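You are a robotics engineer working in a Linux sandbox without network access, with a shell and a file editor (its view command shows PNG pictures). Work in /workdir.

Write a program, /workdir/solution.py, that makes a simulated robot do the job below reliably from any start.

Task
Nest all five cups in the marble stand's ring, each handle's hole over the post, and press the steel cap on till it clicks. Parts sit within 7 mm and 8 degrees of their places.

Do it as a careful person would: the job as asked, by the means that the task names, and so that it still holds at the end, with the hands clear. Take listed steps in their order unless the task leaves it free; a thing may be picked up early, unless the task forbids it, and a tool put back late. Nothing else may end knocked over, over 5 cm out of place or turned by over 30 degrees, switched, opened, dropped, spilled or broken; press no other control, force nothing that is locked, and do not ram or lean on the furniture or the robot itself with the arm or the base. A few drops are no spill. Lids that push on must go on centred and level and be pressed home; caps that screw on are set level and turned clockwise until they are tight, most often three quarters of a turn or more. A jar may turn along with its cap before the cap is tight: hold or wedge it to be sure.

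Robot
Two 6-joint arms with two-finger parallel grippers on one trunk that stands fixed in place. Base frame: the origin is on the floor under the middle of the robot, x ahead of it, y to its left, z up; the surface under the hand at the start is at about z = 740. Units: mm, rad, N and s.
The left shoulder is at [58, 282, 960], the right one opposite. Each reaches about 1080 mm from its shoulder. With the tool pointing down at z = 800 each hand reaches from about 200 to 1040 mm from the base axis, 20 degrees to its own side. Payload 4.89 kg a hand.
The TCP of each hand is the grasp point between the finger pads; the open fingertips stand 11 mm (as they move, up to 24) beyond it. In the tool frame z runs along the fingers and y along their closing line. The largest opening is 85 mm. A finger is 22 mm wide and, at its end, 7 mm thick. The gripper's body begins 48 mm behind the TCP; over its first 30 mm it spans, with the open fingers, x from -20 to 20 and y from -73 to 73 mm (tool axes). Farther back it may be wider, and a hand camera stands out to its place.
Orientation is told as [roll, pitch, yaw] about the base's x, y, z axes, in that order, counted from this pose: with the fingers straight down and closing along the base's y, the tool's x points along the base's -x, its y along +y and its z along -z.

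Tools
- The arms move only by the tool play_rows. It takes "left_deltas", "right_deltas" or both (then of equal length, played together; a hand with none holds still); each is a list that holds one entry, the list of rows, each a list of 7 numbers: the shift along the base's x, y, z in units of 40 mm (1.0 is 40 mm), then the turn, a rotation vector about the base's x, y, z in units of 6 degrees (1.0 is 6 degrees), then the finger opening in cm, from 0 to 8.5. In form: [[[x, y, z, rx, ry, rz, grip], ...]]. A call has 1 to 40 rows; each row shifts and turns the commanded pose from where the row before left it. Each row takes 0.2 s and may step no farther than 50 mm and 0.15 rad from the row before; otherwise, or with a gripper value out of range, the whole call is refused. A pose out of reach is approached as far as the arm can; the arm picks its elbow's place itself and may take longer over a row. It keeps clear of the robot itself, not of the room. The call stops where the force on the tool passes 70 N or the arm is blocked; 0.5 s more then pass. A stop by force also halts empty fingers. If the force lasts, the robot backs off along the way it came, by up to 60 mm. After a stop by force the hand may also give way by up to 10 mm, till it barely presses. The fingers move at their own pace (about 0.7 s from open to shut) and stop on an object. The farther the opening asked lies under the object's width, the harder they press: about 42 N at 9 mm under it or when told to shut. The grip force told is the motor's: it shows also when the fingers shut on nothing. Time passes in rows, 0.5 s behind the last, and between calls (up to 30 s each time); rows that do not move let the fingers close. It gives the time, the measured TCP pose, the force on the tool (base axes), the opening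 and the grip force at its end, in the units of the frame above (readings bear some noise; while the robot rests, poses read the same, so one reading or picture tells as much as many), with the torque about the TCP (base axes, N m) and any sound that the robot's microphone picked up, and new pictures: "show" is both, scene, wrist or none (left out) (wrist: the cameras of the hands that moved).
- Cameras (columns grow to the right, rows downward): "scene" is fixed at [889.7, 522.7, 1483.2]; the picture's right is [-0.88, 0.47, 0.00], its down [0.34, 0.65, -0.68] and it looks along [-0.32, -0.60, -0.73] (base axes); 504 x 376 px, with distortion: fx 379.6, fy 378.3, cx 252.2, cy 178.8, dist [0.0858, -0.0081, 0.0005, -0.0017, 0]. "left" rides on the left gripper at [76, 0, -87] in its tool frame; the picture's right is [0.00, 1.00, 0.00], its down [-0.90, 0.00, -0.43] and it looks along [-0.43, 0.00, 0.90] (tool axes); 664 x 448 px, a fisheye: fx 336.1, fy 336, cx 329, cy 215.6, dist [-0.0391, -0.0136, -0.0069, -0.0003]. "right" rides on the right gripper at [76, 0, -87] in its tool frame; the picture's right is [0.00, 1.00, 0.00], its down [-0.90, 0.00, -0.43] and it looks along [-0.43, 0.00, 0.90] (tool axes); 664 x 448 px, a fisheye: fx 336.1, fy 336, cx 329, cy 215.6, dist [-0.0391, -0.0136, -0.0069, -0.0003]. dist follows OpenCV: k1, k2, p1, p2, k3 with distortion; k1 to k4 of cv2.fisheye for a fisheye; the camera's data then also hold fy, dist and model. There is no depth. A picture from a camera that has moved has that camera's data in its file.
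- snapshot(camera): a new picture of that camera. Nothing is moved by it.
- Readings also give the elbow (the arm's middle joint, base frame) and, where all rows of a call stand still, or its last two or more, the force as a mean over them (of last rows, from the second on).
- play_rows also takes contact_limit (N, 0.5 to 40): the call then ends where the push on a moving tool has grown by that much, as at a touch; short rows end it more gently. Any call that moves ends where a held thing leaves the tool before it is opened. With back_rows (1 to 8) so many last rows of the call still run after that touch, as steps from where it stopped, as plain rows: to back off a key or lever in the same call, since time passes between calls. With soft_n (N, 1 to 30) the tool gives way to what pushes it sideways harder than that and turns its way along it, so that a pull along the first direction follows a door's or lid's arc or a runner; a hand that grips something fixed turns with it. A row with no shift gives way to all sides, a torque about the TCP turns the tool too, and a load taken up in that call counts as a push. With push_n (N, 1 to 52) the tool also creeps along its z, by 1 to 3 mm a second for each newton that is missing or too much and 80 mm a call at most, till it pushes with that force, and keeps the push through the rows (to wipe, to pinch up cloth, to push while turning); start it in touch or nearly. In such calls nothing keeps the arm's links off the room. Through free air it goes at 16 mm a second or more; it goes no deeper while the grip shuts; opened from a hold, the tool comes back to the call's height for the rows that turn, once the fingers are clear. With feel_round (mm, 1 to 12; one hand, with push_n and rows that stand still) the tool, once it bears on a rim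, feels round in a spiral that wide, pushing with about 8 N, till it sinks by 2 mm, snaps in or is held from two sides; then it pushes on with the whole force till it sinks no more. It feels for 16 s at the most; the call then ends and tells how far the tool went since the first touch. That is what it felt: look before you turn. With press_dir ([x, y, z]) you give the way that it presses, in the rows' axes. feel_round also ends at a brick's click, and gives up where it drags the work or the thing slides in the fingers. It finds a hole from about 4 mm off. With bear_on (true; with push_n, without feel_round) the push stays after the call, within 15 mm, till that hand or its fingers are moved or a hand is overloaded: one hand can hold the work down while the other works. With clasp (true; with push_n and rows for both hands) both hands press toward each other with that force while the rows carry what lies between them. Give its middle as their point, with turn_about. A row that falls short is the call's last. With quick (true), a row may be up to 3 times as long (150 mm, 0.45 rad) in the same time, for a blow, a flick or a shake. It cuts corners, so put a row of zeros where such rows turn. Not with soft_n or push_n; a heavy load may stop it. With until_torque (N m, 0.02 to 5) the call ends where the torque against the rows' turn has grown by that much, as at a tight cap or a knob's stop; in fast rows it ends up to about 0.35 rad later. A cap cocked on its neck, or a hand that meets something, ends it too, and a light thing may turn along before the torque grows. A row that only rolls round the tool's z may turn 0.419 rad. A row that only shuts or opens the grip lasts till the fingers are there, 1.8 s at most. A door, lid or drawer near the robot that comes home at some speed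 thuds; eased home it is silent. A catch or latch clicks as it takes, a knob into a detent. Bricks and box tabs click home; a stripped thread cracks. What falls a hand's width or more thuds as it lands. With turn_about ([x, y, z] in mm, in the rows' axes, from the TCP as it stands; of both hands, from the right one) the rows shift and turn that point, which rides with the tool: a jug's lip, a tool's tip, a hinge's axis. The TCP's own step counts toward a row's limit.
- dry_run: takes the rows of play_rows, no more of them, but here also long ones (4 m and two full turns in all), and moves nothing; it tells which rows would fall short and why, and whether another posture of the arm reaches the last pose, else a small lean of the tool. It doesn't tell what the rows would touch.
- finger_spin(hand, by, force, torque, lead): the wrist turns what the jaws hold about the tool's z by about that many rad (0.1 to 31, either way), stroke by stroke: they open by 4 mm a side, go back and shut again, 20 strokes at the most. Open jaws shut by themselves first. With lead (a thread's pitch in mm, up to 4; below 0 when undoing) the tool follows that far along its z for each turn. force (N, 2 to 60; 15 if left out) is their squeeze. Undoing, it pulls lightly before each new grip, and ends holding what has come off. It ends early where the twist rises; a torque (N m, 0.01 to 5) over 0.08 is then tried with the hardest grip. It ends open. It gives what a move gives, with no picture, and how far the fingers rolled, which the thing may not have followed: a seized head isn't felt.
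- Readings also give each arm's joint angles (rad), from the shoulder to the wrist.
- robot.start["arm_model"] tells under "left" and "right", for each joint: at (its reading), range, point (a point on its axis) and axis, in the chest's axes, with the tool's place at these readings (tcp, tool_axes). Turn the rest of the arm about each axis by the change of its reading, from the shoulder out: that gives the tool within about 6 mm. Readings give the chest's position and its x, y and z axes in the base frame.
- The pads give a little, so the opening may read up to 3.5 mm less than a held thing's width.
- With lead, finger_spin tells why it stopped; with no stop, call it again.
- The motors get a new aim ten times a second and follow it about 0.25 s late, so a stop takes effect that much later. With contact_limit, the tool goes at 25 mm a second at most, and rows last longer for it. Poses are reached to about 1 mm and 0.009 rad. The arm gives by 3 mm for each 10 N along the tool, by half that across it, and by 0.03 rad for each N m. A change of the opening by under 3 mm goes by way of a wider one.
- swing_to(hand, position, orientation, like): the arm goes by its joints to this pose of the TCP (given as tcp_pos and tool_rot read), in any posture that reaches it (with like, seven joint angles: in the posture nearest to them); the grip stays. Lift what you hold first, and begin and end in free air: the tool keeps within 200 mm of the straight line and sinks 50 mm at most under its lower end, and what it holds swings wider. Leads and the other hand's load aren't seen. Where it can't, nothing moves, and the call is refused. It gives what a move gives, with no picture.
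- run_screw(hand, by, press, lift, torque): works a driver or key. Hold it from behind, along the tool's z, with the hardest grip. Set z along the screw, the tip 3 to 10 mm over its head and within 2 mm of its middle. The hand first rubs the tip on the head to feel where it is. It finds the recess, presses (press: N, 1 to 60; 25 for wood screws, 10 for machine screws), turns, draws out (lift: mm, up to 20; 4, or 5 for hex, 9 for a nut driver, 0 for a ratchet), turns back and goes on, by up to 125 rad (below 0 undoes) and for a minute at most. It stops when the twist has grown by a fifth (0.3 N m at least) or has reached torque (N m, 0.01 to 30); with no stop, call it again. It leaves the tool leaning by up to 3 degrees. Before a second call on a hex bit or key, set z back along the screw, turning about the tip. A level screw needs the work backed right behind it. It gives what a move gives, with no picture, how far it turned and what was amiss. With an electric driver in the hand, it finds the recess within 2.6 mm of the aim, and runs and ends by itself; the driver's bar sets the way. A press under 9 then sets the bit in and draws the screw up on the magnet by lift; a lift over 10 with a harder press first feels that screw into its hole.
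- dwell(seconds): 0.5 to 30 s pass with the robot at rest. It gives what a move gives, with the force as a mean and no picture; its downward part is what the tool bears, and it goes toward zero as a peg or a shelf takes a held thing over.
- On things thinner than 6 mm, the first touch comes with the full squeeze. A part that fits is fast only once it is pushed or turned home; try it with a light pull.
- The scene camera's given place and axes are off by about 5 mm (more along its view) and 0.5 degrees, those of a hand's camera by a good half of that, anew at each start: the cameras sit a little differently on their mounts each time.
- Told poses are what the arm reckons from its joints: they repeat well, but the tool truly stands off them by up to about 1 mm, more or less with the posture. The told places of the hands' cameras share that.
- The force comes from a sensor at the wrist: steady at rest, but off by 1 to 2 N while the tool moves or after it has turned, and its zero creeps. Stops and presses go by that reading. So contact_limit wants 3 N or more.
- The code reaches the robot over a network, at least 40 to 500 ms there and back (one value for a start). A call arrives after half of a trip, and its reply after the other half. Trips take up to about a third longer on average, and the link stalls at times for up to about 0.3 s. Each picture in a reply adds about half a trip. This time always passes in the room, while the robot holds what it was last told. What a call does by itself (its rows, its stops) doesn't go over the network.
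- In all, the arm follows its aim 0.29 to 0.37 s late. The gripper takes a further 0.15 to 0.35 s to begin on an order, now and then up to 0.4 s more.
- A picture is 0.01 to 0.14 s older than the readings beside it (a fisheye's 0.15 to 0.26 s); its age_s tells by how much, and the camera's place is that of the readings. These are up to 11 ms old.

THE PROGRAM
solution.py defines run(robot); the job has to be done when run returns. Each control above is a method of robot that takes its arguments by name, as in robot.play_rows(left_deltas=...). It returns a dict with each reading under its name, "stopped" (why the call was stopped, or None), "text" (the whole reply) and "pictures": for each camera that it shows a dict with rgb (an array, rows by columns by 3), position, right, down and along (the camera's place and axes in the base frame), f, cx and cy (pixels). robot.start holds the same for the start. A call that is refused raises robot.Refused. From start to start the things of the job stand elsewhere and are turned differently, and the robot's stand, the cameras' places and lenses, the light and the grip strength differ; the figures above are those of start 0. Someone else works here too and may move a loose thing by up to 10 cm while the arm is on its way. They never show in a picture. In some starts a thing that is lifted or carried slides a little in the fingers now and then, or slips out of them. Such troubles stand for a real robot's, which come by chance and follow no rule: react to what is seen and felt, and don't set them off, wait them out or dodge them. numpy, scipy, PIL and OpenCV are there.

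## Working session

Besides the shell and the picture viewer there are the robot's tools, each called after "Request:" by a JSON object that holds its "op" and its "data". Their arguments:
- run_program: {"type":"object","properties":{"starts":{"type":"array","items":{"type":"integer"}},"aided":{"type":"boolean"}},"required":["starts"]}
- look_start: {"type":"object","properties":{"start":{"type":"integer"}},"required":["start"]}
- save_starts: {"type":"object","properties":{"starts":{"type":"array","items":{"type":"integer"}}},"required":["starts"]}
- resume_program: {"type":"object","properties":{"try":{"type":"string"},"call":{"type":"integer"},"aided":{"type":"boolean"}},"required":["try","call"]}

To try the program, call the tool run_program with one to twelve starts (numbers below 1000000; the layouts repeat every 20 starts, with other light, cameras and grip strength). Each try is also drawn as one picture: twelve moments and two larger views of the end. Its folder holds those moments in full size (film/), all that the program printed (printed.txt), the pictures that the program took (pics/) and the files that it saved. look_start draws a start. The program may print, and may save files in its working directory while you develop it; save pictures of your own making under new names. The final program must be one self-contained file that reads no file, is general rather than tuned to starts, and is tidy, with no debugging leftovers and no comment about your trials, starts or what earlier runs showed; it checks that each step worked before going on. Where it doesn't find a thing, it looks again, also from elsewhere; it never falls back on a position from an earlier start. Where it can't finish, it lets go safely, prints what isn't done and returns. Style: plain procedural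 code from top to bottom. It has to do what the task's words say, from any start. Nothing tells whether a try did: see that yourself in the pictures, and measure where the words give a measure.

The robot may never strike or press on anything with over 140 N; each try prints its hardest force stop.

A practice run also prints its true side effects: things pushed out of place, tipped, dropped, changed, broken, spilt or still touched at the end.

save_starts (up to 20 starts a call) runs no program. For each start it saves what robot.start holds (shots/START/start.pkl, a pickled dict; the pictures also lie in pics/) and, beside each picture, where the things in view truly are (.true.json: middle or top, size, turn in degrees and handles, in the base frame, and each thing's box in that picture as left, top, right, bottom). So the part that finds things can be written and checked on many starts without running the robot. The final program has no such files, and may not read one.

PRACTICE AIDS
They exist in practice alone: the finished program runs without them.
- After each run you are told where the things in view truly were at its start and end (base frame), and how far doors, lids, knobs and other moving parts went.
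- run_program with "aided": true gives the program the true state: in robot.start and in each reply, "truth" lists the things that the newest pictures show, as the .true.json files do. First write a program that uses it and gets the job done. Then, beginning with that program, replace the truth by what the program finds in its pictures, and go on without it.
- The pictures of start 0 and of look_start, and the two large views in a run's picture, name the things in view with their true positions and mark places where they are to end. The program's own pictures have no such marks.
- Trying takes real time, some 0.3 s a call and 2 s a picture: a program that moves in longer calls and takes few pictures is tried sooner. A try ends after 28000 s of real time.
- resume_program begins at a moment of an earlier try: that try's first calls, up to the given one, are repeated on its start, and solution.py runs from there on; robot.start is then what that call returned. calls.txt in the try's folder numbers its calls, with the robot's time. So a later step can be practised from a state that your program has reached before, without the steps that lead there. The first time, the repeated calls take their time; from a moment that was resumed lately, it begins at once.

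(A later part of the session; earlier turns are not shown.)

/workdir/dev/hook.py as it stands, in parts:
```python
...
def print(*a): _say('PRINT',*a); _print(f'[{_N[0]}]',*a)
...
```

View /workdir/pics/t63.png

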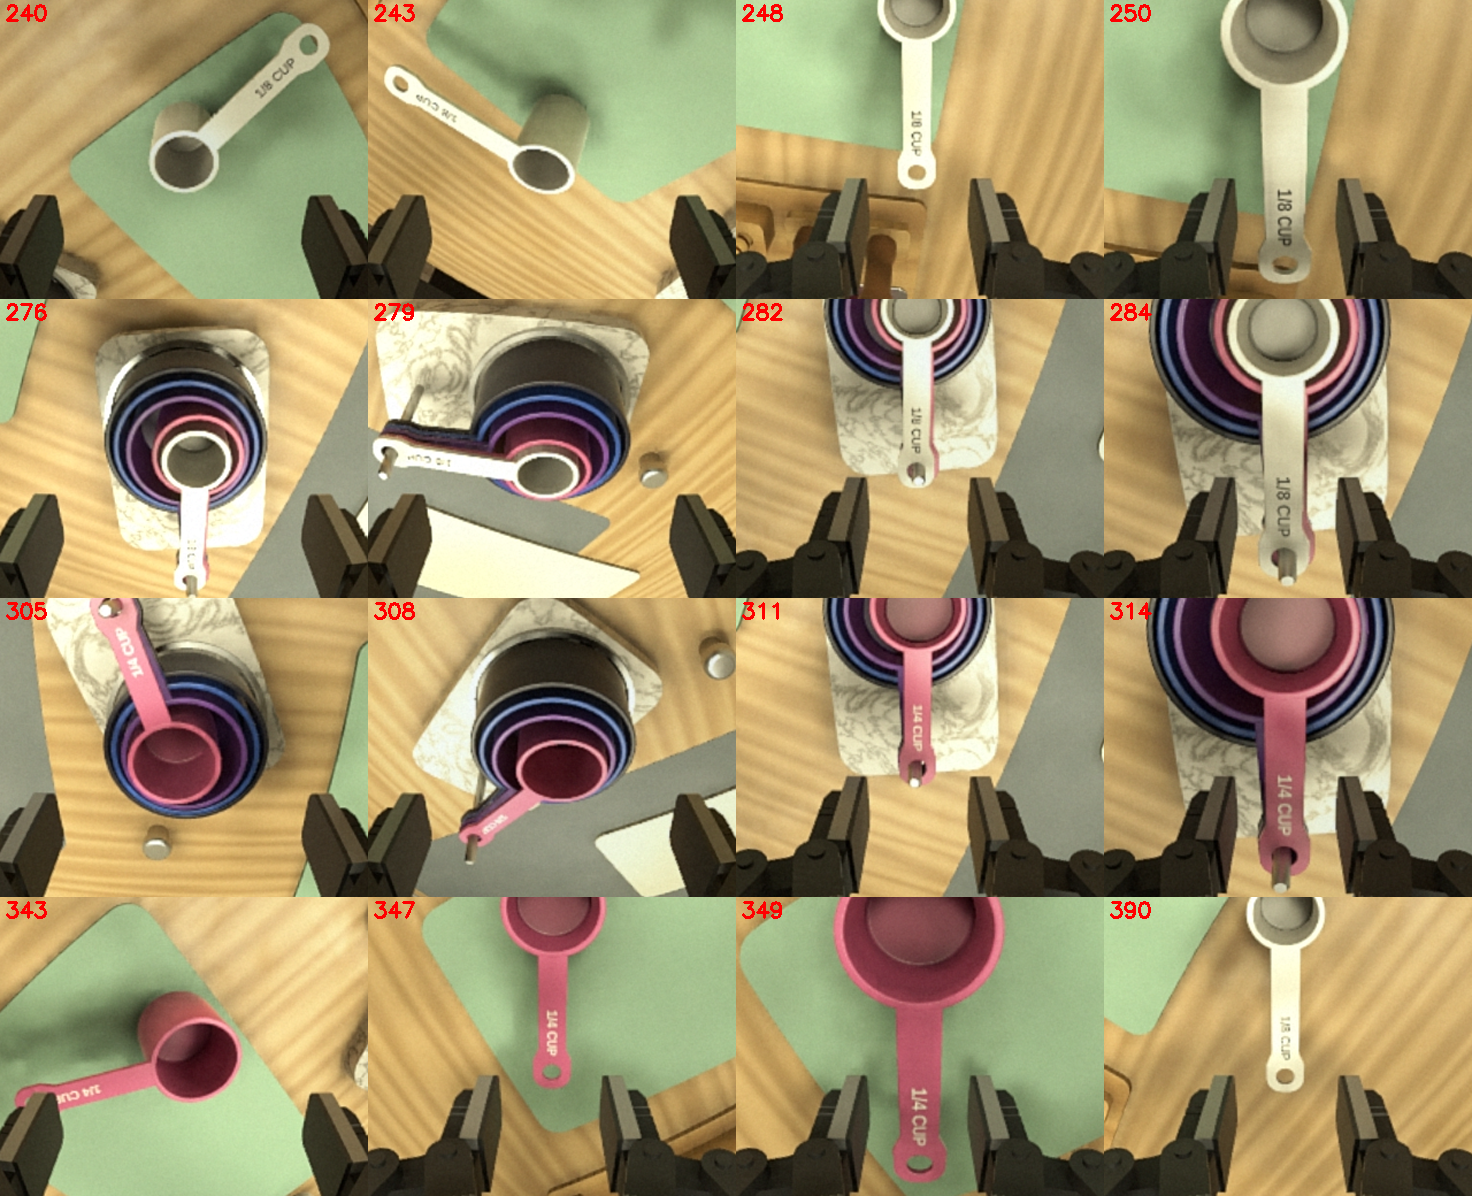

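Request:
{"op": "run_program", "data": {"starts": [241,250,251,252,242,245,248,257]}}

```text
start 241: the program ran to its end; ended at 975 s after 364 calls; force stops 0; side effects: none; picture: runs/023_start241/film.png
truly, at the start (base frame, mm): marble cup stand middle [841.0, 22.0, 788.0], turned 88.0 degrees; black nesting cup middle [845.0, -200.0, 767.0], turned 88.0 degrees; blue nesting cup middle [696.0, 236.0, 768.0], turned -101.0 degrees; purple nesting cup middle [845.0, 200.0, 768.0], turned -21.0 degrees; pink nesting cup middle [780.0, -337.0, 768.0], turned -38.0 degrees; white nesting cup middle [420.0, 231.0, 763.0], turned -107.0 degrees; steel end cap middle [554.0, 66.0, 752.0], turned 152.0 degrees; wafer roll middle [702.0, 402.0, 783.0], turned -90.0 degrees; wafer roll middle [666.0, 402.0, 783.0], turned -90.0 degrees; wafer roll middle [738.0, 402.0, 783.0], turned -90.0 degrees; stand pillar middle [618.0, 402.0, 789.0], turned -90.0 degrees; green drying mat middle [704.0, 233.0, 742.0], turned -95.0 degrees; wafer roll middle [774.0, 402.0, 783.0], turned -90.0 degrees; stand pillar middle [566.0, 402.0, 789.0], turned -90.0 degrees; topping board middle [701.0, 450.0, 755.0], turned -90.0 degrees; galaxy sign middle [847.0, 435.0, 772.0], turned -90.0 degrees
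truly, at the end (base frame, mm): marble cup stand middle [841.0, 22.0, 788.0], turned 88.0 degrees; black nesting cup middle [841.0, 20.0, 781.0], turned 89.0 degrees; blue nesting cup middle [841.0, 23.0, 785.0], turned 89.0 degrees; purple nesting cup middle [841.0, 26.0, 789.0], turned 88.0 degrees; pink nesting cup middle [840.0, 30.0, 793.0], turned 88.0 degrees; white nesting cup middle [840.0, 34.0, 797.0], turned 88.0 degrees; steel end cap middle [842.0, 80.0, 836.0], turned -61.0 degrees; purple t-shirt middle [389.0, -657.0, 771.0], its own corners (two of the hem, then the upper outer ends) [[333.0, -736.0, 742.0], [311.0, -562.0, 745.0], [380.0, -591.0, 741.0], [389.0, -679.0, 741.0]], the middle of its top edge [406.0, -583.0, 746.0], 19% lying open; pink ice cream ball middle [576.0, 490.0, 771.0], turned -20.0 degrees; stand pillar middle [566.0, 402.0, 789.0], turned -90.0 degrees
black: it slipped out of the fingers
blue: it has moved
white: it slipped out of the fingers
cap: it slipped out of the fingers
The five cups are nested and the cap has clicked home.

start 250: the program ran to its end; ended at 909 s after 349 calls; force stops 0; side effects: none; picture: runs/023_start250/film.png
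truly, at the start (base frame, mm): marble cup stand middle [674.0, 54.0, 788.0], turned -84.0 degrees; black nesting cup middle [831.0, 91.0, 763.0], turned 83.0 degrees; blue nesting cup middle [687.0, 294.0, 768.0], turned -98.0 degrees; purple nesting cup middle [819.0, 261.0, 768.0], turned 36.0 degrees; pink nesting cup middle [499.0, -260.0, 762.0], turned -151.0 degrees; white nesting cup middle [545.0, 27.0, 763.0], turned -77.0 degrees; steel end cap middle [519.0, 143.0, 752.0], turned -37.0 degrees; cream drying mat middle [689.0, -237.0, 742.0], turned -103.0 degrees; stand pillar middle [566.0, 452.0, 789.0], turned -90.0 degrees; stand pillar middle [618.0, 452.0, 789.0], turned -90.0 degrees; green drying mat middle [695.0, 291.0, 742.0], turned -92.0 degrees; wafer roll middle [666.0, 452.0, 783.0], turned -90.0 degrees; wafer roll middle [702.0, 452.0, 783.0], turned -90.0 degrees
truly, at the end (base frame, mm): marble cup stand middle [656.0, -5.0, 788.0], turned -85.0 degrees; black nesting cup middle [656.0, -3.0, 781.0], turned -85.0 degrees; blue nesting cup middle [655.0, -6.0, 785.0], turned -86.0 degrees; purple nesting cup middle [656.0, -10.0, 789.0], turned -85.0 degrees; pink nesting cup middle [657.0, -13.0, 793.0], turned -85.0 degrees; white nesting cup middle [657.0, -18.0, 797.0], turned -86.0 degrees; steel end cap middle [661.0, -64.0, 836.0], turned -101.0 degrees; purple t-shirt middle [389.0, -607.0, 771.0], its own corners (two of the hem, then the upper outer ends) [[333.0, -686.0, 742.0], [311.0, -512.0, 745.0], [380.0, -541.0, 741.0], [389.0, -629.0, 741.0]], the middle of its top edge [406.0, -533.0, 746.0], 19% lying open; pink ice cream ball middle [576.0, 540.0, 771.0], turned -20.0 degrees; stand pillar middle [566.0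, 452.0, 789.0], turned -90.0 degrees
black: it slipped out of the fingers
blue: it slipped out of the fingers
cap: it slipped out of the fingers
cap: it slipped out of the fingers
The five cups are nested and the cap has clicked home.

start 251: the program ran to its end; ended at 670 s after 260 calls; force stops 0; side effects: none; picture: runs/023_start251/film.png
truly, at the start (base frame, mm): marble cup stand middle [408.0, 87.0, 788.0], turned 98.0 degrees; black nesting cup middle [607.0, -235.0, 768.0], turned -59.0 degrees; blue nesting cup middle [376.0, 280.0, 763.0], turned 178.0 degrees; purple nesting cup middle [742.0, 368.0, 768.0], turned 96.0 degrees; pink nesting cup middle [836.0, 72.0, 763.0], turned -57.0 degrees; white nesting cup middle [562.0, 94.0, 763.0], turned 150.0 degrees; steel end cap middle [623.0, 206.0, 752.0], turned -73.0 degrees; stand pillar middle [516.0, 502.0, 789.0], turned -90.0 degrees; stand pillar middle [568.0, 502.0, 789.0], turned -90.0 degrees; wafer roll middle [616.0, 502.0, 783.0], turned -90.0 degrees; pink ice cream ball middle [526.0, 590.0, 771.0], turned -20.0 degrees; wafer roll middle [652.0, 502.0, 783.0], turned -90.0 degrees; cream drying mat middle [648.0, -147.0, 742.0], turned -85.0 degrees; purple ice cream ball middle [596.0, 590.0, 771.0], turned 120.0 degrees; wafer roll middle [688.0, 502.0, 783.0], turned -90.0 degrees; green drying mat middle [647.0, 347.0, 742.0], turned -90.0 degrees
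truly, at the end (base frame, mm): marble cup stand middle [408.0, 87.0, 788.0], turned 98.0 degrees; black nesting cup middle [409.0, 85.0, 781.0], turned 97.0 degrees; blue nesting cup middle [410.0, 88.0, 785.0], turned 98.0 degrees; purple nesting cup middle [409.0, 91.0, 789.0], turned 98.0 degrees; pink nesting cup middle [407.0, 95.0, 793.0], turned 99.0 degrees; white nesting cup middle [407.0, 99.0, 797.0], turned 98.0 degrees; steel end cap middle [401.0, 144.0, 835.0], turned -32.0 degrees; purple t-shirt middle [339.0, -557.0, 771.0], its own corners (two of the hem, then the upper outer ends) [[283.0, -636.0, 742.0], [261.0, -462.0, 745.0], [330.0, -491.0, 741.0], [339.0, -579.0, 741.0]], the middle of its top edge [356.0, -483.0, 746.0], 19% lying open; stand pillar middle [516.0, 502.0, 789.0], turned -90.0 degrees; pink ice cream ball middle [526.0, 590.0, 771.0], turned -20.0 degrees; stand pillar middle [568.0, 502.0, 789.0], turned -90.0 degrees; purple ice cream ball middle [596.0, 590.0, 771.0], turned 120.0 degrees; wafer roll middle [616.0, 502.0, 783.0], turned -90.0 degrees; checked dishcloth middle [601.0, -550.0, 742.0], its own corners [[464.0, -421.0, 741.0], [462.0, -681.0, 741.0], [739.0, -686.0, 741.0], [735.0, -414.0, 741.0]], 97% lying open
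The five cups are nested and the cap has clicked home.

start 252: the program ran to its end; ended at 889 s after 329 calls; force stops 0; side effects: none; picture: runs/023_start252/film.png
truly, at the start (base frame, mm): marble cup stand middle [627.0, 57.0, 788.0], turned -71.0 degrees; black nesting cup middle [373.0, -82.0, 763.0], turned 149.0 degrees; blue nesting cup middle [580.0, 300.0, 768.0], turned -92.0 degrees; purple nesting cup middle [829.0, 144.0, 763.0], turned -175.0 degrees; pink nesting cup middle [593.0, -255.0, 770.0], turned 102.0 degrees; white nesting cup middle [448.0, 95.0, 763.0], turned -165.0 degrees; steel end cap middle [555.0, -128.0, 757.0], turned 146.0 degrees; cream drying mat middle [636.0, -180.0, 742.0], turned -90.0 degrees; green drying mat middle [588.0, 298.0, 742.0], turned -86.0 degrees; checked dishcloth middle [601.0, -600.0, 742.0], its own corners [[464.0, -471.0, 741.0], [463.0, -731.0, 741.0], [740.0, -736.0, 741.0], [735.0, -464.0, 741.0]], 97% lying open; stand pillar middle [516.0, 452.0, 789.0], turned -90.0 degrees; stand pillar middle [568.0, 452.0, 789.0], turned -90.0 degrees; wafer roll middle [616.0, 452.0, 783.0], turned -90.0 degrees; wafer roll middle [652.0, 452.0, 783.0], turned -90.0 degrees
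truly, at the end (base frame, mm): marble cup stand middle [627.0, 57.0, 788.0], turned -71.0 degrees; black nesting cup middle [627.0, 59.0, 781.0], turned -72.0 degrees; blue nesting cup middle [627.0, 57.0, 785.0], turned -72.0 degrees; purple nesting cup middle [628.0, 53.0, 789.0], turned -72.0 degrees; pink nesting cup middle [631.0, 49.0, 793.0], turned -73.0 degrees; white nesting cup middle [632.0, 45.0, 797.0], turned -72.0 degrees; steel end cap middle [646.0, 2.0, 835.0], turned -27.0 degrees; purple t-shirt middle [339.0, -607.0, 771.0], its own corners (two of the hem, then the upper outer ends) [[283.0, -686.0, 742.0], [262.0, -512.0, 745.0], [330.0, -541.0, 741.0], [339.0, -628.0, 741.0]], the middle of its top edge [357.0, -532.0, 746.0], 19% lying open; checked dishcloth middle [601.0, -600.0, 742.0], its own corners [[464.0, -471.0, 741.0], [463.0, -731.0, 741.0], [740.0, -736.0, 741.0], [735.0, -464.0, 741.0]], 97% lying open
black: it slipped out of the fingers
cap: it slipped out of the fingers
cap: it slipped out of the fingers
The five cups are nested and the cap has clicked home.

start 242: the program ran to its end; ended at 723 s after 292 calls; force stops 0; side effects: none; picture: runs/023_start242/film.png
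truly, at the start (base frame, mm): marble cup stand middle [730.0, 53.0, 788.0], turned -87.0 degrees; black nesting cup middle [892.0, -134.0, 768.0], turned 6.0 degrees; blue nesting cup middle [904.0, 75.0, 763.0], turned -68.0 degrees; purple nesting cup middle [915.0, 282.0, 763.0], turned -26.0 degrees; pink nesting cup middle [738.0, -120.0, 768.0], turned 112.0 degrees; white nesting cup middle [703.0, 173.0, 754.0], turned 9.0 degrees; steel end cap middle [619.0, 94.0, 752.0], turned 19.0 degrees; cream drying mat middle [754.0, -188.0, 742.0], turned -69.0 degrees; stand pillar middle [616.0, 452.0, 789.0], turned -90.0 degrees; green drying mat middle [733.0, 287.0, 742.0], turned -89.0 degrees; stand pillar middle [668.0, 452.0, 789.0], turned -90.0 degrees; wafer roll middle [716.0, 452.0, 783.0], turned -90.0 degrees; wafer roll middle [752.0, 452.0, 783.0], turned -90.0 degrees; pink ice cream ball middle [626.0, 540.0, 771.0], turned -20.0 degrees; wafer roll middle [788.0, 452.0, 783.0], turned -90.0 degrees; purple t-shirt middle [439.0, -607.0, 771.0], its own corners (two of the hem, then the upper outer ends) [[383.0, -686.0, 742.0], [361.0, -512.0, 745.0], [430.0, -541.0, 741.0], [439.0, -629.0, 741.0]], the middle of its top edge [456.0, -533.0, 746.0], 19% lying open
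truly, at the end (base frame, mm): marble cup stand middle [730.0, 53.0, 788.0], turned -87.0 degrees; black nesting cup middle [730.0, 56.0, 781.0], turned -87.0 degrees; blue nesting cup middle [730.0, 51.0, 785.0], turned -87.0 degrees; purple nesting cup middle [730.0, 49.0, 789.0], turned -87.0 degrees; pink nesting cup middle [731.0, 46.0, 793.0], turned -87.0 degrees; white nesting cup middle [731.0, 41.0, 797.0], turned -87.0 degrees; steel end cap middle [733.0, -5.0, 835.0], turned -30.0 degrees; purple t-shirt middle [439.0, -607.0, 771.0], its own corners (two of the hem, then the upper outer ends) [[383.0, -686.0, 742.0], [361.0, -512.0, 745.0], [430.0, -541.0, 741.0], [439.0, -629.0, 741.0]], the middle of its top edge [456.0, -533.0, 746.0], 19% lying open; pink ice cream ball middle [626.0, 540.0, 771.0], turned -20.0 degrees; stand pillar middle [616.0, 452.0, 789.0], turned -90.0 degrees
The five cups are nested and the cap has clicked home.

start 245: the program ran to its end; ended at 868 s after 306 calls; force stops 0; side effects: none; picture: runs/023_start245/film.png
truly, at the start (base frame, mm): marble cup stand middle [844.0, 19.0, 788.0], turned 1.0 degrees; black nesting cup middle [523.0, -23.0, 763.0], turned -40.0 degrees; blue nesting cup middle [661.0, 257.0, 768.0], turned -89.0 degrees; purple nesting cup middle [861.0, 153.0, 764.0], turned -11.0 degrees; pink nesting cup middle [723.0, -208.0, 768.0], turned -27.0 degrees; white nesting cup middle [505.0, 285.0, 763.0], turned 41.0 degrees; steel end cap middle [529.0, 110.0, 752.0], turned 41.0 degrees; stand pillar middle [618.0, 452.0, 789.0], turned -90.0 degrees; wafer roll middle [666.0, 452.0, 783.0], turned -90.0 degrees; stand pillar middle [566.0, 452.0, 789.0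], turned -90.0 degrees; wafer roll middle [702.0, 452.0, 783.0], turned -90.0 degrees; green drying mat middle [669.0, 255.0, 742.0], turned -83.0 degrees; wafer roll middle [738.0, 452.0, 783.0], turned -90.0 degrees; wafer roll middle [774.0, 452.0, 783.0], turned -90.0 degrees; cream drying mat middle [727.0, -151.0, 742.0], turned -88.0 degrees; topping board middle [701.0, 500.0, 755.0], turned -90.0 degrees
truly, at the end (base frame, mm): marble cup stand middle [844.0, 19.0, 788.0], turned 1.0 degrees; black nesting cup middle [841.0, 19.0, 781.0], turned 0.0 degrees; blue nesting cup middle [845.0, 20.0, 785.0], turned 1.0 degrees; purple nesting cup middle [847.0, 20.0, 789.0], turned 1.0 degrees; pink nesting cup middle [853.0, 20.0, 793.0], turned 1.0 degrees; white nesting cup middle [856.0, 20.0, 797.0], turned 1.0 degrees; steel end cap middle [902.0, 20.0, 836.0], turned 33.0 degrees; purple t-shirt middle [389.0, -607.0, 771.0], its own corners (two of the hem, then the upper outer ends) [[333.0, -686.0, 742.0], [311.0, -512.0, 745.0], [380.0, -541.0, 741.0], [389.0, -629.0, 741.0]], the middle of its top edge [406.0, -533.0, 746.0], 19% lying open; stand pillar middle [566.0, 452.0, 789.0], turned -90.0 degrees; stand pillar middle [618.0, 452.0, 789.0], turned -90.0 degrees
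black: it has moved
black: it slipped out of the fingers
The five cups are nested and the cap has clicked home.

start 248: the program ran to its end; ended at 938 s after 336 calls; force stops 0; side effects: none; picture: runs/023_start248/film.png
truly, at the start (base frame, mm): marble cup stand middle [838.0, 88.0, 788.0], turned 168.0 degrees; black nesting cup middle [441.0, 2.0, 763.0], turned -126.0 degrees; blue nesting cup middle [769.0, 343.0, 768.0], turned -90.0 degrees; purple nesting cup middle [890.0, 355.0, 768.0], turned 101.0 degrees; pink nesting cup middle [643.0, 131.0, 763.0], turned -65.0 degrees; white nesting cup middle [556.0, 318.0, 763.0], turned -38.0 degrees; steel end cap middle [825.0, -184.0, 757.0], turned -62.0 degrees; stand pillar middle [616.0, 502.0, 789.0], turned -90.0 degrees; stand pillar middle [668.0, 502.0, 789.0], turned -90.0 degrees; wafer roll middle [716.0, 502.0, 783.0], turned -90.0 degrees; wafer roll middle [752.0, 502.0, 783.0], turned -90.0 degrees; wafer roll middle [788.0, 502.0, 783.0], turned -90.0 degrees; pink ice cream ball middle [626.0, 590.0, 771.0], turned -20.0 degrees; green drying mat middle [777.0, 342.0, 742.0], turned -84.0 degrees; cream drying mat middle [723.0, -176.0, 742.0], turned -114.0 degrees; purple ice cream ball middle [696.0, 590.0, 771.0], turned 120.0 degrees
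truly, at the end (base frame, mm): marble cup stand middle [838.0, 88.0, 788.0], turned 168.0 degrees; black nesting cup middle [842.0, 87.0, 781.0], turned 168.0 degrees; blue nesting cup middle [838.0, 88.0, 785.0], turned 168.0 degrees; purple nesting cup middle [834.0, 89.0, 789.0], turned 169.0 degrees; pink nesting cup middle [830.0, 90.0, 793.0], turned 169.0 degrees; white nesting cup middle [826.0, 91.0, 797.0], turned 169.0 degrees; steel end cap middle [781.0, 99.0, 836.0], turned 110.0 degrees; purple t-shirt middle [439.0, -557.0, 771.0], its own corners (two of the hem, then the upper outer ends) [[383.0, -636.0, 742.0], [362.0, -462.0, 745.0], [430.0, -491.0, 741.0], [439.0, -578.0, 741.0]], the middle of its top edge [457.0, -482.0, 746.0], 19% lying open; stand pillar middle [616.0, 502.0, 789.0], turned -90.0 degrees; pink ice cream ball middle [626.0, 590.0, 771.0], turned -20.0 degrees
The five cups are nested and the cap has clicked home.

start 257: the program ran to its end; ended at 709 s after 278 calls; force stops 0; side effects: none; picture: runs/023_start257/film.png
truly, at the start (base frame, mm): marble cup stand middle [511.0, -98.0, 788.0], turned -145.0 degrees; black nesting cup middle [718.0, -272.0, 768.0], turned -145.0 degrees; blue nesting cup middle [773.0, -74.0, 763.0], turned -117.0 degrees; purple nesting cup middle [754.0, 184.0, 767.0], turned -103.0 degrees; pink nesting cup middle [550.0, -358.0, 771.0], turned 91.0 degrees; white nesting cup middle [585.0, 229.0, 768.0], turned 7.0 degrees; steel end cap middle [463.0, -348.0, 751.0], turned 131.0 degrees; checked dishcloth middle [601.0, -700.0, 742.0], its own corners [[464.0, -571.0, 741.0], [463.0, -831.0, 741.0], [740.0, -836.0, 741.0], [735.0, -564.0, 741.0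]], 97% lying open; cream drying mat middle [629.0, -295.0, 742.0], turned -96.0 degrees; green drying mat middle [599.0, 194.0, 742.0], turned -97.0 degrees; purple t-shirt middle [339.0, -707.0, 771.0], its own corners (two of the hem, then the upper outer ends) [[283.0, -786.0, 742.0], [262.0, -612.0, 745.0], [330.0, -641.0, 741.0], [339.0, -728.0, 741.0]], the middle of its top edge [357.0, -632.0, 746.0], 19% lying open
truly, at the end (base frame, mm): marble cup stand middle [511.0, -98.0, 788.0], turned -145.0 degrees; black nesting cup middle [512.0, -96.0, 781.0], turned -145.0 degrees; blue nesting cup middle [510.0, -97.0, 785.0], turned -145.0 degrees; purple nesting cup middle [508.0, -98.0, 789.0], turned -144.0 degrees; pink nesting cup middle [504.0, -101.0, 793.0], turned -145.0 degrees; white nesting cup middle [502.0, -104.0, 797.0], turned -145.0 degrees; steel end cap middle [464.0, -131.0, 835.0], turned 141.0 degrees; purple t-shirt middle [339.0, -707.0, 771.0], its own corners (two of the hem, then the upper outer ends) [[283.0, -786.0, 742.0], [262.0, -612.0, 745.0], [330.0, -641.0, 741.0], [339.0, -728.0, 741.0]], the middle of its top edge [357.0, -632.0, 746.0], 19% lying open; pink ice cream ball middle [526.0, 440.0, 771.0], turned -20.0 degrees; stand pillar middle [516.0, 352.0, 789.0], turned -90.0 degrees; checked dishcloth middle [601.0, -700.0, 742.0], its own corners [[464.0, -571.0, 741.0], [463.0, -831.0, 741.0], [740.0, -836.0, 741.0], [735.0, -564.0, 741.0]], 97% lying open
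The five cups are nested and the cap has clicked home.
```

```bash
cd /workdir
cat runs/01[3-7]_*/log.txt | grep -o "heard[^']*" | sort | uniq -c; echo; grep -h "heard: .*snap" runs/01[5-7]_*/log.txt | sed -E "s/.*w ([0-9.]+) (\{[^}]*\}).*/\1 \2/" | sed -E 's/^2[0-9.]+/held/' | sort | uniq -c
for s in 022_start222 023_start241 023_start245 023_start248 023_start250 023_start251; do echo $s $(tail -9 runs/$s/calls.txt | awk 'NR>1{printf "%d:%.1f ",$1,$2-p}{p=$2}'); done
cat > solution.py <<'EOF'
import numpy as np
def run(robot):
    r=robot.start
    cap=np.array([661.,-64.,836.]); hand='right'
    def show(tag,r):
        print(tag,r[hand+'_tcp_pos'],r[hand+'_ft_force'],r[hand+'_gripper_width'],(r['stopped'] or '')[:70],[l[:100] for l in r['text'].splitlines() if 'heard' in l],[t['centre'] for t in r.get('truth') or [] if 'cap' in t['name']]); return r
    def go(rows,**k): return robot.play_rows(**{hand+'_deltas':[rows]},**k)
    def to(r,p,g,n,**k): return go([[*((np.array(p)-r[hand+'_tcp_pos'])/40/n).tolist(),0,0,0,g]]*n+[[0]*6+[g]]*2,**k)
    r=to(r,cap+(0,0,160),4.5,25); r=to(r,cap+(0,0,60),4.5,6); r=show('down',to(r,cap+(0,0,21),4.5,10,contact_limit=4,show='wrist'))
    show('shut',go([[0,0,.004,0,0,0,0]]*8))
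    show('pull',go([[0,0,.0125,0,0,0,0]]*12,contact_limit=4,show='wrist'))
    show('up',go([[0,0,0,0,0,0,4.5]]*5+[[0,0,.5,0,0,0,4.5]]*4,show='wrist'))
EOF
```

```text
      2 heard: pop
     25 heard: snap

      1 0.0 {'contact_limit': 4}
     19 0.0 {'push_n': 15, 'press_dir': [0, 0, -1]}
      1 held {'push_n': 10, 'feel_round': 4, 'press_dir': [0, 0, -1]}
022_start222 288:2.3 289:1.5 290:1.2 291:1.8 292:2.9 293:1.4 294:1.5 295:7.0
023_start241 357:2.4 358:1.6 359:1.3 360:2.8 361:2.9 362:1.5 363:1.6 364:7.0
023_start245 299:2.8 300:1.8 301:1.6 302:2.4 303:3.3 304:1.6 305:1.9 306:9.1
023_start248 329:2.7 330:1.7 331:1.3 332:1.9 333:3.0 334:1.5 335:1.7 336:7.9
023_start250 342:2.5 343:1.5 344:1.3 345:2.5 346:3.0 347:1.5 348:1.6 349:8.4
023_start251 253:2.6 254:1.7 255:1.3 256:1.9 257:3.0 258:1.5 259:1.7 260:5.5
```

Request:
{"op": "resume_program", "data": {"try": "023_start250", "call": 349, "aided": true}}

```text
start 250: the program ran to its end; ended at 929 s after 6 calls; force stops 0; side effects: none; picture: runs/024_start250/film.png
truly, at the start (base frame, mm): marble cup stand middle [674.0, 54.0, 788.0], turned -84.0 degrees; black nesting cup middle [831.0, 91.0, 763.0], turned 83.0 degrees; blue nesting cup middle [687.0, 294.0, 768.0], turned -98.0 degrees; purple nesting cup middle [819.0, 261.0, 768.0], turned 36.0 degrees; pink nesting cup middle [499.0, -260.0, 762.0], turned -151.0 degrees; white nesting cup middle [545.0, 27.0, 763.0], turned -77.0 degrees; steel end cap middle [519.0, 143.0, 752.0], turned -37.0 degrees; cream drying mat middle [689.0, -237.0, 742.0], turned -103.0 degrees; stand pillar middle [566.0, 452.0, 789.0], turned -90.0 degrees; stand pillar middle [618.0, 452.0, 789.0], turned -90.0 degrees; green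 drying mat middle [695.0, 291.0, 742.0], turned -92.0 degrees; wafer roll middle [666.0, 452.0, 783.0], turned -90.0 degrees; wafer roll middle [702.0, 452.0, 783.0], turned -90.0 degrees
truly, at the end (base frame, mm): marble cup stand middle [655.0, -5.0, 788.0], turned -85.0 degrees; black nesting cup middle [656.0, -3.0, 781.0], turned -85.0 degrees; blue nesting cup middle [655.0, -5.0, 785.0], turned -86.0 degrees; purple nesting cup middle [656.0, -10.0, 789.0], turned -85.0 degrees; pink nesting cup middle [656.0, -13.0, 793.0], turned -86.0 degrees; white nesting cup middle [657.0, -17.0, 797.0], turned -86.0 degrees; steel end cap middle [661.0, -63.0, 836.0], turned -102.0 degrees; cream drying mat middle [689.0, -237.0, 742.0], turned -103.0 degrees; green drying mat middle [695.0, 291.0, 742.0], turned -92.0 degrees; pink ice cream ball middle [576.0, 540.0, 771.0], turned -20.0 degrees; stand pillar middle [566.0, 452.0, 789.0], turned -90.0 degrees
down [660.8, -63.3, 857.8] [0.1, 0.1, 0.5] 44.9  [] [[661.0, -64.0, 836.0]]
shut [660.8, -63.6, 858.0] [0.0, -2.8, -1.4] 23.7  [] [[661.0, -64.0, 836.0]]
pull [661.0, -62.9, 859.0] [0.1, -0.3, 0.0] 23.7 stopped in row 6 (right hand): the force on the tool changed by as muc ['heard: pop'] [[661.0, -63.0, 837.0]]
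up [660.4, -63.2, 938.8] [-0.1, -0.1, -0.3] 45.3  [] [[661.0, -63.0, 836.0]]
```

```bash
cd /workdir && cat build.sh && ./build.sh; md5sum solution.py solution_018.py; wc -l solution.py; ls
```

```text
#!/bin/bash
cd /workdir
cat src/*.py > solution.py
[ "$1" = dev ] && cat dev/hook.py >> solution.py
python -m py_compile solution.py && wc -l solution.py; rm -rf __pycache__
1234 solution.py
cbf228541838a7e4697055eebfd35da4  solution.py
cbf228541838a7e4697055eebfd35da4  solution_018.py
1234 solution.py
build.sh
dev
lst.py
pics
runs
shots
solution.py
solution_018.py
src
src_v1
src_v2
src_v3
src_v4
start0
```

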